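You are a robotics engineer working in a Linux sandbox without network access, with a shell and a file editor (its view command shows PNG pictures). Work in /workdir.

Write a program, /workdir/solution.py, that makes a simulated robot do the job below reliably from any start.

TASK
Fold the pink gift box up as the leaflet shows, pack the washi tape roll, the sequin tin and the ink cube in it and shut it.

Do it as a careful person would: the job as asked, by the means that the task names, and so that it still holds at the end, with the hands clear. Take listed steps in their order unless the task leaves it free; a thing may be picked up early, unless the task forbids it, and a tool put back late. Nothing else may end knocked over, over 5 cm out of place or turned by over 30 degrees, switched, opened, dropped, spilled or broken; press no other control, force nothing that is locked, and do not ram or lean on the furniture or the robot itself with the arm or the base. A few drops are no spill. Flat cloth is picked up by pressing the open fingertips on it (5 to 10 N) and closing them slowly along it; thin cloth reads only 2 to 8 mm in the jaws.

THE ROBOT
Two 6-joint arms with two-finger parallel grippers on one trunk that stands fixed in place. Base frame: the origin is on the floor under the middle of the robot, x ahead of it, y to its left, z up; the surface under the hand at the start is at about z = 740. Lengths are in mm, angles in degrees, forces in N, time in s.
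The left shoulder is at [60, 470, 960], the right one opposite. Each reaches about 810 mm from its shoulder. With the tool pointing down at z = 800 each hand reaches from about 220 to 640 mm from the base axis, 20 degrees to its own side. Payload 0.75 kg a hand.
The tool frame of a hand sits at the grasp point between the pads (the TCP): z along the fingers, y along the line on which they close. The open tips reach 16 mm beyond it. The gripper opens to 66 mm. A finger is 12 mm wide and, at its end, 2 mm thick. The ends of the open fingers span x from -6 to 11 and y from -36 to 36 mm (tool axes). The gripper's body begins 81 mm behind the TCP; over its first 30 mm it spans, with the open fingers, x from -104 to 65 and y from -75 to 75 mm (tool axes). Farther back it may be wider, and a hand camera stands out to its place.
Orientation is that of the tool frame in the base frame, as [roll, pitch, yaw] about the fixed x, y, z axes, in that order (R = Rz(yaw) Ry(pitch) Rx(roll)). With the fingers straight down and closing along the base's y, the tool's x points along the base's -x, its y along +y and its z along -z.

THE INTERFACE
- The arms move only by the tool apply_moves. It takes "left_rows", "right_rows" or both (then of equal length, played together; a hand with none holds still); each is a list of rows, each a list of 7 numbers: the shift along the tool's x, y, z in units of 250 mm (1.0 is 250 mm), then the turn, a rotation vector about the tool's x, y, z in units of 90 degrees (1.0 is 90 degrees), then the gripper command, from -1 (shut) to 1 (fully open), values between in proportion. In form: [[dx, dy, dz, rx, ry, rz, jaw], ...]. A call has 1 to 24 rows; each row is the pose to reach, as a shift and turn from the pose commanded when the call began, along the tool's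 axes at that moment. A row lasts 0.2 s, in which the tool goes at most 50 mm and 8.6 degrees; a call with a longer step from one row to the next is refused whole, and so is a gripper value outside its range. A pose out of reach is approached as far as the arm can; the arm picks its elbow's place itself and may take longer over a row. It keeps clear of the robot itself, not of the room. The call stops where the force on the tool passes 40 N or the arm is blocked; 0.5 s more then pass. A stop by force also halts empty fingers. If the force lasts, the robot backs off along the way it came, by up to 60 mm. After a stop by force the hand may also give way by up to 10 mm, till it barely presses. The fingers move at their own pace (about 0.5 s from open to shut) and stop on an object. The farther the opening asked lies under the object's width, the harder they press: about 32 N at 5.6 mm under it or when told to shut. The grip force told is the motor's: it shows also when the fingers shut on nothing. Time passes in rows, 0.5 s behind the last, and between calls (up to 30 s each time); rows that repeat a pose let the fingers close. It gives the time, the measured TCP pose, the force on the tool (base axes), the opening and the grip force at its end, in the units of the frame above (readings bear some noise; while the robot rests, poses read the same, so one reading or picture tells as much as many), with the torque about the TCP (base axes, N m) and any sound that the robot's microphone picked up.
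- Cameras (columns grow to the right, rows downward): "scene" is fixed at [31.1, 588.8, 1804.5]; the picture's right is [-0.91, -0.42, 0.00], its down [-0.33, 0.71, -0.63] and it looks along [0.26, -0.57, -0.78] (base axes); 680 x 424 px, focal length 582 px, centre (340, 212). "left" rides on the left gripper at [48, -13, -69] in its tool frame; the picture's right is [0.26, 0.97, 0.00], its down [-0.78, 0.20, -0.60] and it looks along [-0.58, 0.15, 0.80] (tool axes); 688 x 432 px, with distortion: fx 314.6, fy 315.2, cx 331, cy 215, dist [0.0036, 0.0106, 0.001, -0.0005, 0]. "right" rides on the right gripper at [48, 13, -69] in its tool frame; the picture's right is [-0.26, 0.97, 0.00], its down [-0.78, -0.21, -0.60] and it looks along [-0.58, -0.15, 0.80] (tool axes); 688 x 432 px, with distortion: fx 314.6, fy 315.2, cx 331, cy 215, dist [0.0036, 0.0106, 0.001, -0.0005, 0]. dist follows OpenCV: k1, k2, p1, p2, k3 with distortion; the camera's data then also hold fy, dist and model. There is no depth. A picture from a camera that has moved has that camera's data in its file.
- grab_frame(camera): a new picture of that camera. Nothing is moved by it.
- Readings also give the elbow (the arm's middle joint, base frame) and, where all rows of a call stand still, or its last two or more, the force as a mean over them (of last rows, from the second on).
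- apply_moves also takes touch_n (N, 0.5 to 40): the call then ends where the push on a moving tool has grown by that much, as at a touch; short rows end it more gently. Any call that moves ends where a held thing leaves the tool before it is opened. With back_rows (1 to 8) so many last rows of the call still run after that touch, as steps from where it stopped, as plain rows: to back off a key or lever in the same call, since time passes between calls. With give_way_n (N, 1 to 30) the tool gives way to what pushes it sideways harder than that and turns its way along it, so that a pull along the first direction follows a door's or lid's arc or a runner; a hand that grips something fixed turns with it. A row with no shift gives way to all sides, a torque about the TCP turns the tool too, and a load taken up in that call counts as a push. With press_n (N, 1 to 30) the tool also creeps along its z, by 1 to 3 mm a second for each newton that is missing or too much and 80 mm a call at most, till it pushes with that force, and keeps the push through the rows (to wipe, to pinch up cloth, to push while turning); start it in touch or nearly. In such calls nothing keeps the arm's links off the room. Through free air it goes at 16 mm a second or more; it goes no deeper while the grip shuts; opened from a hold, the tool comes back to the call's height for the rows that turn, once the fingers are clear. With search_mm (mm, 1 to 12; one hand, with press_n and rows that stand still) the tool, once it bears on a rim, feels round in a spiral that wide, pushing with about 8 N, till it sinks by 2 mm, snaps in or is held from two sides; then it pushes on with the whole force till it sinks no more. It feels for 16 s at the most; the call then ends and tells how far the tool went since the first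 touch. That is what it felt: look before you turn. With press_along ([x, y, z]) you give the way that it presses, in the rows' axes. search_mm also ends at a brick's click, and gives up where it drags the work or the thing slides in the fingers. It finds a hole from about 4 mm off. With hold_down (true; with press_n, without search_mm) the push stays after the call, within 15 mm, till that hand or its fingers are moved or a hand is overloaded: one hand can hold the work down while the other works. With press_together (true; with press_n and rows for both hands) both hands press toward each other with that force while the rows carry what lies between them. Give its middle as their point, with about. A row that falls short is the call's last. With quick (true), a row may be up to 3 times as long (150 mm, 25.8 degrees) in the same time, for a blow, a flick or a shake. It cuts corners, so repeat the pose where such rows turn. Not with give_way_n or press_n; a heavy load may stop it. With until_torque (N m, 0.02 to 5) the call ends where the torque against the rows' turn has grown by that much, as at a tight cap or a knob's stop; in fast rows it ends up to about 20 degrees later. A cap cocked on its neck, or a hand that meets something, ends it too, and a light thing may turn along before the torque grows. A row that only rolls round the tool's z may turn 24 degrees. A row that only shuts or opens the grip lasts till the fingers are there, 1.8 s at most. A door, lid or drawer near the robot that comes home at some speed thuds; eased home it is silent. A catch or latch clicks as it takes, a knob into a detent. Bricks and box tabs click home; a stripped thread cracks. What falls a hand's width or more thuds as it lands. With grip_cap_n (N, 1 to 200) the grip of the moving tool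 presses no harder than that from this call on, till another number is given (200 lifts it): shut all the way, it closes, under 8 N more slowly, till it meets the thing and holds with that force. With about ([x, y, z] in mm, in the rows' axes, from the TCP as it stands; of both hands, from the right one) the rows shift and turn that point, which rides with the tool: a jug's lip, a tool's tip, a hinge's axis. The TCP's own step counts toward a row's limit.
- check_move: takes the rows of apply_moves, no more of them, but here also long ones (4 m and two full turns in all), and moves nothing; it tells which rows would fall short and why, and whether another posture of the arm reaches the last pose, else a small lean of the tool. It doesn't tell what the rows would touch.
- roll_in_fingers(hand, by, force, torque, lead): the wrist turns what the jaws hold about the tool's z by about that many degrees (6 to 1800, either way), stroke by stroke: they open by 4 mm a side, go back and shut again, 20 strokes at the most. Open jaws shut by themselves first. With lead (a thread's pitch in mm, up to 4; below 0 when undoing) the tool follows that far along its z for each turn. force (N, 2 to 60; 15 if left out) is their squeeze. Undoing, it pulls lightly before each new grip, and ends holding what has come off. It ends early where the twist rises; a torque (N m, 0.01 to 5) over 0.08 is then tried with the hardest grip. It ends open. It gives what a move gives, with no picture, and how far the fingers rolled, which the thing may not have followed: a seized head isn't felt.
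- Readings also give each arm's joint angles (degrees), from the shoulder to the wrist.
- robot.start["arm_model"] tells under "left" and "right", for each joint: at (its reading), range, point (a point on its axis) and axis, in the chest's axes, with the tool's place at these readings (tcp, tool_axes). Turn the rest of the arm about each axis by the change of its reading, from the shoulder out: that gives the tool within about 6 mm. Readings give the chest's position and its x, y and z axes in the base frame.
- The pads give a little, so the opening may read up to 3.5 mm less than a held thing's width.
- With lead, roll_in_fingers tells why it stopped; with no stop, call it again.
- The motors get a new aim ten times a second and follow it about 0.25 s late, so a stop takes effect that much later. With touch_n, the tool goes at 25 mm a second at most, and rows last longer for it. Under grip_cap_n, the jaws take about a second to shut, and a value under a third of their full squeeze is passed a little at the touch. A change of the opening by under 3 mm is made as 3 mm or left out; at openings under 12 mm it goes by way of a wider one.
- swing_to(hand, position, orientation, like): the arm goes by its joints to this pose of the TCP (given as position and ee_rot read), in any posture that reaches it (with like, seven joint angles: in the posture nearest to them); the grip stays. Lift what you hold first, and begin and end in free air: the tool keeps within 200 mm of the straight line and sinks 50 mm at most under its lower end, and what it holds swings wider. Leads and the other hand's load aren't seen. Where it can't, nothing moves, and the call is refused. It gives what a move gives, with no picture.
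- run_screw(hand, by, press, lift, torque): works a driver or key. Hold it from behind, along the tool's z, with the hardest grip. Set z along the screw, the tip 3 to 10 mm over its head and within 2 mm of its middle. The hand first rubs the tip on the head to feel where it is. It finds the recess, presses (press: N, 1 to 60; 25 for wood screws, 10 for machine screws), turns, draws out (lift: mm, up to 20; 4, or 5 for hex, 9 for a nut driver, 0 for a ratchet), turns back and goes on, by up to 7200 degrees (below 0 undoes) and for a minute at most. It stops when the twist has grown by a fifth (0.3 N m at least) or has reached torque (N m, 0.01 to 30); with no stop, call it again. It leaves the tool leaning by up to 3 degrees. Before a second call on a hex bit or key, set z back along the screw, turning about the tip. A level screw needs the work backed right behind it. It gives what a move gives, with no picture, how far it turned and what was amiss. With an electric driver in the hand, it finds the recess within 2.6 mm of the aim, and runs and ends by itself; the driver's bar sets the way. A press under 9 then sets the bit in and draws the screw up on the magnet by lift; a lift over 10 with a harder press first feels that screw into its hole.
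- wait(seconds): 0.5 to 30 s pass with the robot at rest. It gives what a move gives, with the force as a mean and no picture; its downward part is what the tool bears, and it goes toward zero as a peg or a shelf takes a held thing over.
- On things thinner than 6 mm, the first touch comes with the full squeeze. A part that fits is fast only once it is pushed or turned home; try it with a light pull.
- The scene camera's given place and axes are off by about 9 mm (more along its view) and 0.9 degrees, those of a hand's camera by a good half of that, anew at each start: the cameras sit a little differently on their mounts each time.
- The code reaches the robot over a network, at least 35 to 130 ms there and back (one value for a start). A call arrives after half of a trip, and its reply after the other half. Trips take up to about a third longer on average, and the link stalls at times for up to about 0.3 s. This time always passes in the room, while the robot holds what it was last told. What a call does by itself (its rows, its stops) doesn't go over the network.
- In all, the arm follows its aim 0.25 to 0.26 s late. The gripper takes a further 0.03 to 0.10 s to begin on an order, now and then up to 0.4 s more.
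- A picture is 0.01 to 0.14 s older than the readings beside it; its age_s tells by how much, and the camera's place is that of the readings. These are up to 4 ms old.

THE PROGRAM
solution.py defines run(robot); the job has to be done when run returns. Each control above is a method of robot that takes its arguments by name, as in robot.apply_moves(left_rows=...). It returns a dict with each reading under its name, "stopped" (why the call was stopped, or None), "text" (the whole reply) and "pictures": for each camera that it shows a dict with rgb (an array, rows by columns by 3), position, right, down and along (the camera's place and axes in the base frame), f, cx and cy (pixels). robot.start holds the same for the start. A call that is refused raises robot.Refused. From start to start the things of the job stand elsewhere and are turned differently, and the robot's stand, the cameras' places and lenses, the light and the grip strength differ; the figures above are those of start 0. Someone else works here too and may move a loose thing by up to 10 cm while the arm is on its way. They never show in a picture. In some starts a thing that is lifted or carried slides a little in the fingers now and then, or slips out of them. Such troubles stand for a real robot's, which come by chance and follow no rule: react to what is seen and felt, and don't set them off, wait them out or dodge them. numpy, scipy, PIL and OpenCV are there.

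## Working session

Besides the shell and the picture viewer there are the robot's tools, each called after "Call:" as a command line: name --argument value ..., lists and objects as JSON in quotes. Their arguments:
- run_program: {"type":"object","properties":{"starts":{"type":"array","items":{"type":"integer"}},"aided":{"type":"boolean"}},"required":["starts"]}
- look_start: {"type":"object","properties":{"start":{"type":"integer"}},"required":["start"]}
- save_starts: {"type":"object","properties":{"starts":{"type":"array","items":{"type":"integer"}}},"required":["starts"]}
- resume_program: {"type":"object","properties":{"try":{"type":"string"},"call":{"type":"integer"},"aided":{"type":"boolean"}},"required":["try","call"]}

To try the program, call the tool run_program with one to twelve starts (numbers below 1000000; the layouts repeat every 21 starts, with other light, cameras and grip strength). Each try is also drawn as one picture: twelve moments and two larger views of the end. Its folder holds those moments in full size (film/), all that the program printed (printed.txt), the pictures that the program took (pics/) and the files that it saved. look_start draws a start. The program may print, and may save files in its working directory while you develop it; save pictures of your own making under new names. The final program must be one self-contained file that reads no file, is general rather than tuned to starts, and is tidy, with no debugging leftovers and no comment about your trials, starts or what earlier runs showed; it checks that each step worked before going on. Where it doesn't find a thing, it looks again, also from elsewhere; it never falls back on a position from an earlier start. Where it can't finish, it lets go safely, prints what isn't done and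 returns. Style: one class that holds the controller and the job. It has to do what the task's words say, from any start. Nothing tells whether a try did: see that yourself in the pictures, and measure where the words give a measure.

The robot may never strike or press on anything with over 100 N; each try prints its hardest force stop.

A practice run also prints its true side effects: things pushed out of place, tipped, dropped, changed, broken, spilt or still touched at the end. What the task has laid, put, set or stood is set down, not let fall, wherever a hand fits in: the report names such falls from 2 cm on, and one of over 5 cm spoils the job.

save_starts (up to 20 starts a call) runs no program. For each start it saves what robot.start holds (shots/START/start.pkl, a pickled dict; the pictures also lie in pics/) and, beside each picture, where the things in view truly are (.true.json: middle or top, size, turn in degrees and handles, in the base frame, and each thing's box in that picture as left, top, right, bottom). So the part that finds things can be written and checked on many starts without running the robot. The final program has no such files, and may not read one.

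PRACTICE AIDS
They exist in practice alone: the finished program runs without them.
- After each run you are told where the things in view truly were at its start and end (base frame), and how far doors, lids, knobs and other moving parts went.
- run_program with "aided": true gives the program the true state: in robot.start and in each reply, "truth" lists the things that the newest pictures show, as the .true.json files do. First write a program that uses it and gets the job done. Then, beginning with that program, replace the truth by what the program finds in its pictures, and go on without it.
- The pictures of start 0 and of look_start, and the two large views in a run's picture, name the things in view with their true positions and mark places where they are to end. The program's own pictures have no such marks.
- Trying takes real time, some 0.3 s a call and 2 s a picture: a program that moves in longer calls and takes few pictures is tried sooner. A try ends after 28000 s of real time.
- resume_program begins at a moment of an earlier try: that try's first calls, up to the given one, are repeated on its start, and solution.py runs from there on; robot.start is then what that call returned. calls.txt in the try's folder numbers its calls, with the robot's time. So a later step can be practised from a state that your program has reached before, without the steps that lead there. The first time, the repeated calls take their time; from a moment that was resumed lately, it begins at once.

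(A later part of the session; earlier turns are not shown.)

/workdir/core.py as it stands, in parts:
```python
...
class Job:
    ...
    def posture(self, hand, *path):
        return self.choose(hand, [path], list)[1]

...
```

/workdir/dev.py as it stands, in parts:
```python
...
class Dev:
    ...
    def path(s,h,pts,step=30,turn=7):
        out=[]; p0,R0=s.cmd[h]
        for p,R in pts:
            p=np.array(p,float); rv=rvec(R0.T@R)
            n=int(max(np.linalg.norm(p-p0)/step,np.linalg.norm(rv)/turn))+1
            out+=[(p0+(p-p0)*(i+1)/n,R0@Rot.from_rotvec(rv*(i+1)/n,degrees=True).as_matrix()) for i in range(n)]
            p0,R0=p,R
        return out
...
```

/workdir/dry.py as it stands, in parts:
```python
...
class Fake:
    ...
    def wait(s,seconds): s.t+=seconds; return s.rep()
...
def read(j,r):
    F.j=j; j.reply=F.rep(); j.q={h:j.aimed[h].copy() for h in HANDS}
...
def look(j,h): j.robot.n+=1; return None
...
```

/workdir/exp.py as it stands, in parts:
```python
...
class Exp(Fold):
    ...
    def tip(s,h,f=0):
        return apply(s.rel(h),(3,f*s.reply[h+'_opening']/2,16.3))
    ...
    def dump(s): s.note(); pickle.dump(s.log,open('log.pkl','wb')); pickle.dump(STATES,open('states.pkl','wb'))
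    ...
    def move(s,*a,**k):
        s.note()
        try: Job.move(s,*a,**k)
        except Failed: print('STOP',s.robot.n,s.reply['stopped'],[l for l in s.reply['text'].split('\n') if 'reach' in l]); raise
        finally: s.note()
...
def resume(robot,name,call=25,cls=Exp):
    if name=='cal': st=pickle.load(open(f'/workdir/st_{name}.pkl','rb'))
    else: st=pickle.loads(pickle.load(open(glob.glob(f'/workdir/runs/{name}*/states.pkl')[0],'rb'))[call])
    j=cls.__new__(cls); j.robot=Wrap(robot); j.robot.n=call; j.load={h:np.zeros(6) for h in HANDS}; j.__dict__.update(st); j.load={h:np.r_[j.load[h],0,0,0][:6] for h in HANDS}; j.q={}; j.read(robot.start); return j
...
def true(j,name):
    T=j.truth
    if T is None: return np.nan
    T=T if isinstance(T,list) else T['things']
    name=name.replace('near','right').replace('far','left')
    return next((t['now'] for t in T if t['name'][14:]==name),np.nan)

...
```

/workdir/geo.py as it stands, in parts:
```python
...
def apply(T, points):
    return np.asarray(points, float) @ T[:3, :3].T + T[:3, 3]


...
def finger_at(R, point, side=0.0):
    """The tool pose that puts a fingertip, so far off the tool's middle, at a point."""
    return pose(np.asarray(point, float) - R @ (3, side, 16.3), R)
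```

View /workdir/v/a.png

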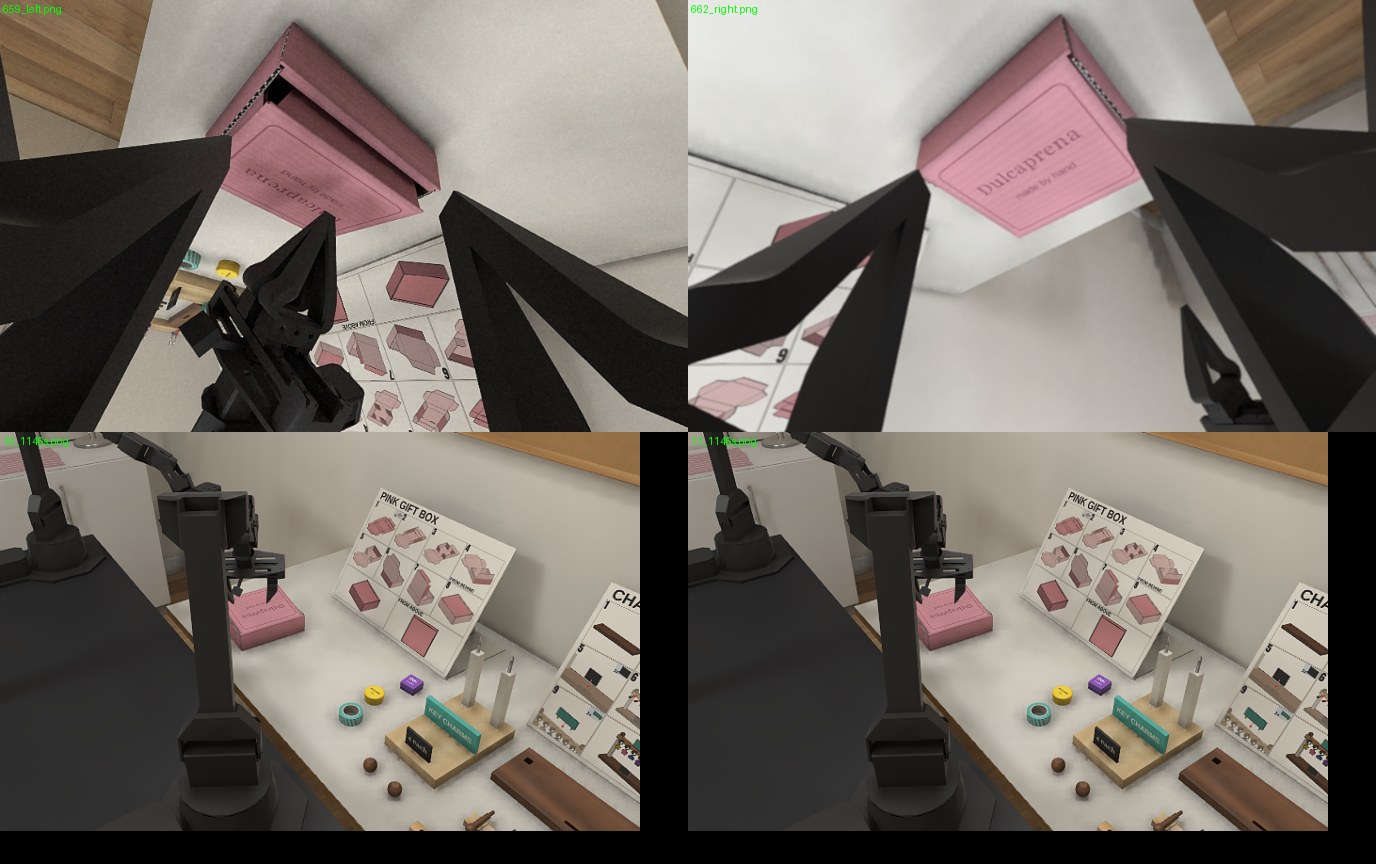

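```bash
cd /workdir && cat > solution.py <<'E'
import sys; sys.path.insert(0,'/workdir')
from exp import *
def run(robot):
    j=resume(robot,'064',591)
    try: go(j)
    finally: j.dump()
def go(j):
    h='right'; j.moving=('lid','flap','near wing','far wing')
    def t(tag):
        j.look('right'); print(tag,j.tip(h).round().tolist(),j.reply['right_contact_force'],[true(j,n) for n in ('lid','back wall','lid flap','near lid wing','far lid wing','near side','far side')],[l for l in j.reply['text'].split('\n') if 'heard' in l])
    R=j.box[:3,:3]@aim(85,35,90)
    at=lambda y,z: finger_at(R,apply(j.box,(0,y,z)))
    j.move(right=[Stop(j.posture(h,at(30,110),at(30,45)),jaw=0),at(30,70)]); t('above')
    j.move(speed=30,right=[at(33,58)]); t('part')
    j.move(speed=30,right=[at(33,66)]); t('back')
    j.move(speed=30,rest=3,right=[at(35,48)]); t('flush')
    j.read(j.robot.wait(seconds=15))
    j.move(speed=30,right=[at(35,52)]); t('up')
    j.move(speed=30,right=[at(35,70)]); t('up')
    j.move(speed=30,rest=3,right=[at(35,48),Stop(at(37,43),j.box[:3,:3]@(0,3,-15))]); t('hard')
    j.read(j.robot.wait(seconds=15))
    for z in (46,50,55,70): j.move(speed=20,right=[at(37,z)]); t('up')
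    j.read(j.robot.wait(seconds=30)); t('later')
E
python dry.py
```

```text
dry ok 79
```

Call:
resume_program --try "064_start3" --call 591 --aided true

```text
start 3: the program ran to its end; ended at 1229 s after 26 calls; force stops 0; side effects: none; picture: runs/065_start3/film.png
truly, at the start (base frame, mm): pink gift box middle [416.0, 35.0, 741.0], turned 179.0 degrees; washi tape roll middle [380.0, -333.0, 750.0], turned -89.0 degrees; pink gift box inside top [416.0, 33.0, 743.0], turned 179.0 degrees; sequin tin middle [453.0, -317.0, 750.0], turned -84.0 degrees; ink cube middle [537.0, -336.0, 750.0], turned -82.0 degrees; pink gift box right side middle [312.0, 37.0, 741.0], turned to 0.0 degrees (shut 90.0, open 0.0); price board middle [409.0, -487.0, 777.0], turned -90.0 degrees; ball nut middle [329.0, -455.0, 752.0], turned -90.0 degrees; pink gift box right front ear middle [314.0, 134.0, 741.0], turned to -0.0 degrees (shut 90.0, open 0.0); pink gift box lid flap middle [411.0, -233.0, 741.0], turned to 0.0 degrees (shut 90.0, open 0.0); pink gift box front wall middle [418.0, 129.0, 741.0], turned to -0.0 degrees (shut 90.0, open 0.0); pink gift box right back ear middle [310.0, -57.0, 741.0], turned to 0.0 degrees (shut 90.0, open 0.0); header sign middle [489.0, -487.0, 779.0], turned -90.0 degrees; pink gift box wall top middle [419.0, 155.0, 741.0], turned to -0.0 degrees (shut 90.0, open 0.0); pink gift box back wall middle [414.0, -59.0, 741.0], turned to -0.0 degrees (shut 90.0, open 0.0); stand post middle [574.0, -452.0, 835.0], turned -90.0 degrees
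truly, at the end (base frame, mm): pink gift box middle [394.0, 45.0, 741.0], turned 175.0 degrees; washi tape roll middle [380.0, -333.0, 750.0], turned -89.0 degrees; pink gift box inside top [394.0, 43.0, 743.0], turned 175.0 degrees; sequin tin middle [453.0, -317.0, 750.0], turned -84.0 degrees; ink cube middle [537.0, -336.0, 750.0], turned -82.0 degrees; pink gift box lid flap middle [399.0, 102.0, 787.0], turned to 98.2 degrees (shut 90.0, open 0.0); pink gift box lid middle [394.0, 37.0, 796.0], turned to 85.4 degrees (shut 90.0, open 0.0); pink gift box wall top middle [400.0, 113.0, 786.0], turned to 93.7 degrees (shut 90.0, open 0.0); pink gift box inner wall middle [400.0, 109.0, 764.0], turned to 85.4 degrees (shut 90.0, open 0.0); pink gift box front wall middle [401.0, 116.0, 764.0], turned to 89.4 degrees (shut 90.0, open 0.0); pink gift box left lid wing middle [470.0, 35.0, 780.0], turned to 90.9 degrees (shut 90.0, open 0.0); pink gift box left side middle [475.0, 38.0, 764.0], turned to 90.1 degrees (shut 90.0, open 0.0); pink gift box back wall middle [388.0, -28.0, 764.0], turned to 86.5 degrees (shut 90.0, open 0.0); pink gift box left back ear middle [444.0, -28.0, 764.0], turned to 89.6 degrees (shut 90.0, open 0.0); leaflet middle [712.0, -148.0, 873.0], turned -91.0 degrees
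truly, parts that move: pink gift box right side turns from 90 (shut) to 0 (open) degrees: 0 at the start, 0 to 91.5 on the way, 91.4 at the end; pink gift box right front ear turns from 90 (shut) to 0 (open) degrees: -0 at the start, -0 to -0 on the way, -0 at the end; pink gift box lid flap turns from 90 (shut) to 0 (open) degrees: 0 at the start, 0 to 104.7 on the way, 98.2 at the end; pink gift box front wall turns from 90 (shut) to 0 (open) degrees: -0 at the start, -0 to 90.6 on the way, 89.4 at the end; pink gift box right back ear turns from 90 (shut) to 0 (open) degrees: 0 at the start, 0 to 94.1 on the way, 92.4 at the end; pink gift box wall top turns from 90 (shut) to 0 (open) degrees: -0 at the start, -0 to 93.8 on the way, 93.7 at the end; pink gift box back wall turns from 90 (shut) to 0 (open) degrees: -0 at the start, -0 to 90.7 on the way, 86.5 at the end; pink gift box inner wall turns from 90 (shut) to 0 (open) degrees: 85.5 at the start, 85.3 to 85.5 on the way, 85.4 at the end
above [1.0, 30.0, 68.0] [0.4, 0.8, 1.5] [85.1, 86.7, 98.0, 88.6, 91.3, 91.4, 90.1] []
part [1.0, 34.0, 60.0] [-4.3, -6.4, 2.6] [85.8, 87.8, 98.0, 88.5, 91.3, 91.4, 90.1] []
back [-1.0, 32.0, 62.0] [5.4, 6.7, -3.3] [86.2, 86.7, 98.0, 88.5, 91.3, 91.4, 90.1] []
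flush [1.0, 38.0, 53.0] [-3.8, -4.3, 2.6] [89.6, 88.3, 97.9, 88.2, 91.3, 91.4, 90.1] []
up [-2.0, 33.0, 47.0] [5.6, 8.2, -3.1] [93.3, 87.5, 97.9, 88.2, 91.3, 91.4, 90.1] []
up [2.0, 34.0, 70.0] [1.3, 2.7, -3.4] [85.0, 86.5, 97.9, 88.6, 91.3, 91.4, 90.1] []
hard [-2.0, 37.0, 42.0] [-3.0, -5.2, 14.8] [92.7, 90.6, 102.3, 88.2, 91.1, 91.4, 90.1] []
up [-2.0, 38.0, 46.0] [2.3, 1.7, -3.1] [91.1, 90.0, 98.3, 88.2, 90.9, 91.4, 90.1] []
up [0.0, 38.0, 51.0] [4.0, 5.5, -3.7] [89.9, 88.7, 98.2, 88.2, 90.9, 91.4, 90.1] []
up [1.0, 35.0, 53.0] [5.6, 7.3, -4.1] [90.6, 87.0, 98.2, 88.2, 90.9, 91.4, 90.1] []
up [1.0, 39.0, 74.0] [5.8, 8.0, -4.2] [85.4, 86.5, 98.2, 88.6, 90.9, 91.4, 90.1] []
later [2.0, 40.0, 82.0] [1.3, 2.2, -1.7] [85.4, 86.5, 98.2, 88.6, 90.9, 91.4, 90.1] []
```

```bash
cd /workdir && ls && wc -l *.py
```

```text
V.pkl
__pycache__
an1.pkl
an1.py
an2.py
an3.py
an4.py
an5.py
clear.py
core.py
dev.py
dry.py
e022.py
exp.py
geo.py
job.py
kin.py
off.py
pics
reach.py
rect.py
runs
s_ears.py
sheet.py
shots
solution.py
st_cal.pkl
start0
t1.py
t2.py
tab.py
tab2.py
tmpl.py
top.py
v
   15 an1.py
   29 an2.py
   10 an3.py
   43 an4.py
   17 an5.py
   29 clear.py
  326 core.py
   56 dev.py
   68 dry.py
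   28 e022.py
  108 exp.py
  377 geo.py
  354 job.py
   34 kin.py
   19 off.py
   18 reach.py
   14 rect.py
   32 s_ears.py
   17 sheet.py
   23 solution.py
   10 t1.py
    8 t2.py
   12 tab.py
   18 tab2.py
   54 tmpl.py
   17 top.py
 1736 total
```

```bash
cd /workdir && cat geo.py
```

```text
import cv2
import numpy as np
from scipy.ndimage import map_coordinates
from scipy.optimize import least_squares
from scipy.spatial.transform import Rotation

HANDS = ("left", "right")
X, Y, Z = np.eye(3)
TABLE_Z = 740.0

# ---------------------------------------------------------------- poses


def unit(v):
    v = np.asarray(v, float)
    return v / np.maximum(np.linalg.norm(v, axis=-1, keepdims=True), 1e-9)


def rot(axis, degrees=None):
    """Rotation about an axis, or by a rotation vector in degrees."""
    v = np.asarray(axis, float) * (1.0 if degrees is None else degrees)
    return cv2.Rodrigues(np.radians(v))[0]


def rotvec(R):
    return Rotation.from_matrix(R).as_rotvec(degrees=True)


def pose(p=(0, 0, 0), R=np.eye(3)):
    T = np.eye(4)
    T[:3, :3], T[:3, 3] = R, p
    return T


def inv(T):
    return pose(-T[:3, :3].T @ T[:3, 3], T[:3, :3].T)


def apply(T, points):
    return np.asarray(points, float) @ T[:3, :3].T + T[:3, 3]


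def turn_about(point, axis, degrees):
    R = rot(axis, degrees)
    return pose(point - R @ point, R)


def shifted(T, shift):
    return pose(shift) @ T


def blend(A, B, u):
    R = A[:3, :3] @ rot(rotvec(A[:3, :3].T @ B[:3, :3]) * u)
    return pose(A[:3, 3] + (B[:3, 3] - A[:3, 3]) * u, R)


def gap(A, B):
    """Distance and angle between two poses."""
    return (np.linalg.norm(A[:3, 3] - B[:3, 3]),
            np.linalg.norm(rotvec(A[:3, :3].T @ B[:3, :3])))


def on_table(x, y, yaw):
    return pose((x, y, TABLE_Z), rot(Z, yaw))


def aim(heading, lean, roll=0.0):
    """Fingers down, leaned towards a heading; at roll 0 the camera trails."""
    return rot(Z, heading) @ rot(Y, -lean) @ np.diag([-1.0, 1, -1]) @ rot(Z, roll)


# ---------------------------------------------------------------- arms

JOINTS = [0, 1, 3, 4, 5, 6]


def arm_chain(start, hand):
    model = start["arm_model"][hand]
    chest = pose(start["chest position"], np.array(start["chest axes"]).T)
    tool = Rotation.from_matrix(np.array(model["tool_axes"]).T).as_matrix()
    limits = np.array(model["range"])[JOINTS] + [3, -3]
    limits[2, 0] = 19.0
    return dict(at=np.array(model["at"])[JOINTS], limits=limits,
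                points=apply(chest, np.array(model["point"])[JOINTS]),
                axes=unit(np.array(model["axis"])[JOINTS] @ chest[:3, :3].T),
                tool=chest @ pose(model["tcp"], tool))


def forward(chain, q):
    """The tool's pose and its Jacobian (mm and rad, per rad) at joint angles q."""
    T, points, axes = np.eye(4), [], []
    for point, axis, angle in zip(chain["points"], chain["axes"], q - chain["at"]):
        points.append(apply(T, point))
        axes.append(T[:3, :3] @ axis)
        T = T @ turn_about(point, axis, angle)
    T = T @ chain["tool"]
    return T, np.vstack([np.cross(axes, T[:3, 3] - points).T, np.transpose(axes)])


def inverse(chain, goal, q):
    """Joint angles near q for a tool pose, and by how much they miss it."""
    weight = np.array([1, 1, 1, 200, 200, 200.0])
    for _ in range(60):
        T, J = forward(chain, q)
        error = np.r_[goal[:3, 3] - T[:3, 3],
                      np.radians(rotvec(goal[:3, :3] @ T[:3, :3].T))] * weight
        if np.linalg.norm(error) < 0.02:
            break
        J = J * weight[:, None]
        step = np.degrees(np.linalg.solve(J.T @ J + 9 * np.eye(6), J.T @ error))
        q = np.clip(q + step * min(1, 15 / np.abs(step).max()), *chain["limits"].T)
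    return q, np.linalg.norm(error)


# ---------------------------------------------------------------- the box
# Box frame: origin on the table under the middle of the floor, y towards the
# front wall, x towards the far side wall.

CARD = 3.0


def both_halves(half):
    return half + [(-x, y) for x, y in half[::-1]]


def box_panels():
    """name: (parent, point on the crease, crease axis, flat outline)."""
    panels = {
        "floor": (None, None, None, both_halves([(81.5, -71.5), (81.5, 71.5)])),
        "front": ("floor", (0, 71.5), X, both_halves([(81.5, 71.5), (81.5, 116.8)])),
        "rim": ("front", (0, 116.8), X, both_halves([(79, 116.8), (79, 123.3)])),
        "inner": ("rim", (0, 123.3), X, both_halves(
            [(79, 123.3), (76.7, 166.3), (64, 166.3), (62, 168.8), (28, 168.8), (26, 166.3)])),
        "back": ("floor", (0, -71.5), -X, both_halves([(81.5, -116.6), (81.5, -71.5)])),
        "lid": ("back", (0, -116.6), -X, both_halves([(77.8, -249.8), (77.8, -116.6)])),
        "flap": ("lid", (0, -249.8), -X, both_halves([(60, -285), (72, -249.8)])),
    }
    for side, s in (("far", 1), ("near", -1)):
        for name, parent, point, axis, outline in (
            ("side", "floor", (81.5, 0), -s * Y,
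             [(81.5, -68.2), (126.6, -68.2), (126.6, 68.2), (81.5, 68.2)]),
            ("front ear", side + " side", (0, 68.2), X,
             [(84.5, 68.2), (124.6, 68.2), (124.6, 106.8), (115.6, 126.8), (84.5, 126.8)]),
            ("back ear", side + " side", (0, -68.2), -X,
             [(84.5, -120), (114.5, -120), (124.6, -101), (124.6, -68.2), (84.5, -68.2)]),
            ("wing", "lid", (77.1, 0), -s * Y,
             [(77.1, -241), (114, -227), (114, -163), (108, -148), (99, -135), (87, -125),
              (77.1, -122)]),
        ):
            panels[side + " " + name] = (parent, (s * point[0], point[1]), axis,
                                         [(s * x, y) for x, y in outline][::s])
    return panels


PANELS = box_panels()
FLAT = dict.fromkeys(list(PANELS)[1:], 0.0)


def panel_poses(angles):
    """For each panel, the map from the flat blank into the folded box frame."""
    poses = {"floor": np.eye(4)}
    for name, (parent, point, axis, _) in PANELS.items():
        if parent:
            poses[name] = poses[parent] @ turn_about(np.r_[point, CARD / 2], axis, angles[name])
    return poses


def within(outline, points, margin=0.0):
    """Which 2-d points lie in an anticlockwise convex outline, grown by a margin."""
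    a = np.asarray(outline, float)
    d = unit(np.roll(a, -1, 0) - a)
    out = np.c_[d[:, 1], -d[:, 0]]
    return (points @ out.T - (a * out).sum(1) <= margin).all(-1)


HULLS = {name: cv2.convexHull(np.float32(p[3]))[:, 0].astype(float) for name, p in PANELS.items()}


def outline_samples(step=3.0):
    """Per panel: points on its rim, the rim's direction, and which lie on a crease."""
    samples = {}
    for name, (_, _, _, outline) in PANELS.items():
        kin = [n for n, p in PANELS.items() if p[0] == name or n == PANELS[name][0]]
        points, along = [], []
        for a, b in zip(np.array(outline, float), np.roll(outline, -1, 0)):
            length = np.linalg.norm(b - a)
            for u in np.arange(2.5, length - 2, step):
                points.append(a + (b - a) * u / length)
                along.append((b - a) / length)
        points, along = np.array(points), np.array(along)
        beyond = points + np.c_[along[:, 1], -along[:, 0]]
        crease = np.any([within(HULLS[n], beyond) for n in kin], 0)
        samples[name] = (np.c_[points, np.full(len(points), CARD / 2)],
                         np.c_[along, np.zeros(len(points))], crease)
    return samples


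RIMS = outline_samples()


def first_hit(poses, eye, targets, skip=None):
    """Where the rays from an eye first meet card; 1 is at the target, inf nowhere."""
    nearest = np.full(len(targets), np.inf)
    for name, T in poses.items():
        if name == skip:
            continue
        back = inv(T)
        origin = apply(back, eye)
        rays = apply(back, targets) - origin
        rise = np.where(np.abs(rays[:, 2]) < 1e-6, 1e-6, rays[:, 2])
        for height in (0.0, CARD):
            u = (height - origin[2]) / rise
            hit = (u > 0) & within(HULLS[name], origin[:2] + u[:, None] * rays[:, :2])
            nearest = np.where(hit, np.minimum(nearest, u), nearest)
    return nearest


# ---------------------------------------------------------------- pictures

MOUNT = {
    "left": pose((47.7, -12.5, -70.2), np.transpose(
        [(.2556, .9668, .0005), (-.7757, .2056, -.5967), (-.5770, .1521, .8025)])),
    "right": pose((47.7, 12.7, -69.0), np.transpose(
        [(-.2571, .9664, 0), (-.7757, -.2063, -.5964), (-.5764, -.1533, .8027)])),
}


def project(lens, local):
    depth = np.maximum(local[..., 2], 1e-3)
    x, y = np.clip(local[..., 0] / depth, -4, 4), np.clip(local[..., 1] / depth, -4, 4)
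    k1, k2, p1, p2, _ = lens.get("dist", np.zeros(5))
    r = x * x + y * y
    grow = 1 + k1 * r + k2 * r * r
    u = x * grow + 2 * p1 * x * y + p2 * (r + 2 * x * x)
    v = y * grow + 2 * p2 * x * y + p1 * (r + 2 * y * y)
    return np.stack([lens["f"] * u + lens["cx"], lens.get("fy", lens["f"]) * v + lens["cy"]], -1)


def sample(image, pixels):
    return map_coordinates(image, [pixels[..., 1], pixels[..., 0]], order=1, cval=np.nan)


def analyse(picture):
    """A picture with its brightness (1 is the table) and its pinkness (1 is the card)."""
    rgb = cv2.GaussianBlur(picture["rgb"].astype(np.float32), (0, 0), 0.7)
    logs = np.log(rgb + 12)
    level = rgb.mean(2)
    magenta = logs[..., 0] + logs[..., 2] - 2 * logs[..., 1]
    white = np.percentile(level, 92)
    light = rgb.max(2) / white
    view = dict(picture, light=light, grey=logs.mean(2), logs=logs)
    view["pink"] = (magenta - min(np.percentile(magenta[light > 0.6], 15), 0.05)) / 0.4
    return view


def step_edges(image, pixels, normals, reach):
    """Along each normal: where the image falls most steeply, and by how much."""
    s = np.arange(-reach - 1.5, reach + 1.6, 0.5)
    profile = sample(image, pixels[:, None] + normals[:, None] * s[None, :, None])
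    fall = np.nan_to_num(profile[:, :-6] - profile[:, 6:])
    near = 1 - 0.25 * (s[3:-3] / reach) ** 2
    k = np.clip((fall * near).argmax(1), 1, fall.shape[1] - 2)
    a, b, c = (fall[np.arange(len(k)), k + i] for i in (-1, 0, 1))
    offset = s[k + 3] + 0.25 * np.clip((a - c) / np.minimum(a - 2 * b + c, -1e-9), -2, 2)
    return pixels + normals * offset[:, None], b


def image_normals(lens, local, along, outward):
    pixels = project(lens, local)
    tangent = unit(project(lens, local + 0.2 * along) - pixels)
    normals = np.c_[tangent[:, 1], -tangent[:, 0]]
    side = ((project(lens, local + 0.2 * outward) - pixels) * normals).sum(1)
    return pixels, normals * np.where(side < 0, -1, 1)[:, None]


def card_edges(view, camera, angles, reach, names=PANELS):
    """Match the card's outline, seen from a camera pose in the box frame.

    Gives (panel, flat points, pixels, normals) for each panel with matches.
    """
    poses, to_camera, matches = panel_poses(angles), inv(camera), []
    for name in names:
        points, along, crease = RIMS[name]
        eye = apply(inv(poses[name]), camera[:3, 3])
        out = np.cross(along, Z)
        rays = points - eye
        side = unit(np.cross(along, rays))
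        side *= np.where((side * out).sum(1) < 0, -1, 1)[:, None]
        points = points + np.where(crease[:, None], side, Z * np.sign(side[:, 2:])) * CARD / 2
        placed = apply(poses[name], points)
        spread = (reach + 2) * np.linalg.norm(rays, axis=1, keepdims=True) / view["f"]
        clear = np.ones(len(points), bool)
        for away in (0.8, spread):
            clear &= np.isinf(first_hit(poses, camera[:3, 3], apply(poses[name], points + side * away)))
        T = to_camera @ poses[name]
        local = apply(to_camera, placed)
        clear &= local[:, 2] > 25
        if not clear.any():
            continue
        pixels, normals = image_normals(view, local[clear], along[clear] @ T[:3, :3].T,
                                        side[clear] @ T[:3, :3].T)
        found, fall = step_edges(view["pink"], pixels, normals, reach)
        inner, outer = found - 3 * normals, found + 3 * normals
        good = ((fall > 0.25) & (sample(view["pink"], inner) > 0.5)
                & (sample(view["pink"], outer) < 0.5)
                & (sample(view["light"], inner) > 0.4) & (sample(view["light"], outer) > 0.4))
        if good.any():
            matches.append((name, points[clear][good], found[good], normals[good]))
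    return matches


def edge_errors(view, camera, poses, matches):
    to_camera = inv(camera)
    errors = [((project(view, apply(to_camera @ poses[name], points)) - found) * normals).sum(1)
              for name, points, found, normals in matches]
    return np.concatenate(errors + [[]])


def softened(errors, scale):
    """Errors reshaped so that least squares on them ignores outliers."""
    return np.sign(errors) * np.sqrt(np.log1p((errors / scale) ** 2))


def finger_outline(opening):
    """Points, directions and outward normals of the fingers' outline near the tips."""
    points, along, outward = [], [], []
    for s in (-1, 1):
        y = s * (opening / 2 + 0.3)
        for u in np.arange(2.0, 24, 2):
            points += [(-2 - 0.19 * u, y, 16.3 - u), (8.1 + 0.21 * u, y + s * (1.3 + 0.43 * u), 16.3 - u)]
            along += [(-0.19, 0, -1), (0.21, s * 0.43, -1)]
            outward += [-X, X]
        for x in np.linspace(0, 6, 8):
            points.append((x, y, 16.3))
            along.append(X)
            outward.append(Z)
    return np.array(points), np.array(along), np.array(outward)


def nudged(T, change):
    """A pose shifted and turned in place by a 6-vector (mm, degrees)."""
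    return pose(T[:3, 3] + change[:3], rot(change[3:6]) @ T[:3, :3])


def table_view(view, camera, layer, height, cell, corner=(150, -480), size=(600, 880)):
    """A layer of a picture mapped onto a level grid (rows x, columns y); NaN if unseen."""
    x, y = (c + np.arange(0, n, cell) for c, n in zip(corner, size))
    grid = np.stack(np.broadcast_arrays(x[:, None], y[None], TABLE_Z + height), -1)
    local = apply(inv(camera), grid)
    return np.where(local[..., 2] > 25, sample(layer, project(view, local)), np.nan), x, y


def find_blank(views):
    """Rough place (x, y, yaw) of the flat blank in (view, camera) pairs, and the match."""
    cell, votes = 4.0, 0.0
    for view, camera in views:
        layer = np.where(view["light"] > 0.4, np.where(view["pink"] > 0.5, 1.0, -1.0), 0.0)
        grid, xs, ys = table_view(view, camera, layer, CARD, cell)
        votes = votes + np.nan_to_num(grid)
    votes = np.float32(np.clip(votes, -1, 1))
    half, best = 85, (-np.inf, None)
    for yaw in np.arange(-60, 60.1, 1.5):
        shape = np.zeros((2 * half + 1, 2 * half + 1), np.float32)
        for hull in HULLS.values():
            corners = (hull @ rot(Z, yaw)[:2, :2].T)[:, ::-1] / cell + half
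            cv2.fillConvexPoly(shape, np.int32(corners * 16), 1.0, shift=4)
        kernel = 2 * shape - cv2.dilate(shape, np.ones((13, 13)))
        score = cv2.filter2D(votes, -1, kernel, borderType=cv2.BORDER_CONSTANT) / np.abs(kernel).sum()
        i, j = np.unravel_index(score.argmax(), score.shape)
        if score[i, j] > best[0]:
            best = (score[i, j], np.array([xs[i], ys[j], yaw]))
    return best[1], best[0]


def finger_at(R, point, side=0.0):
    """The tool pose that puts a fingertip, so far off the tool's middle, at a point."""
    return pose(np.asarray(point, float) - R @ (3, side, 16.3), R)
```

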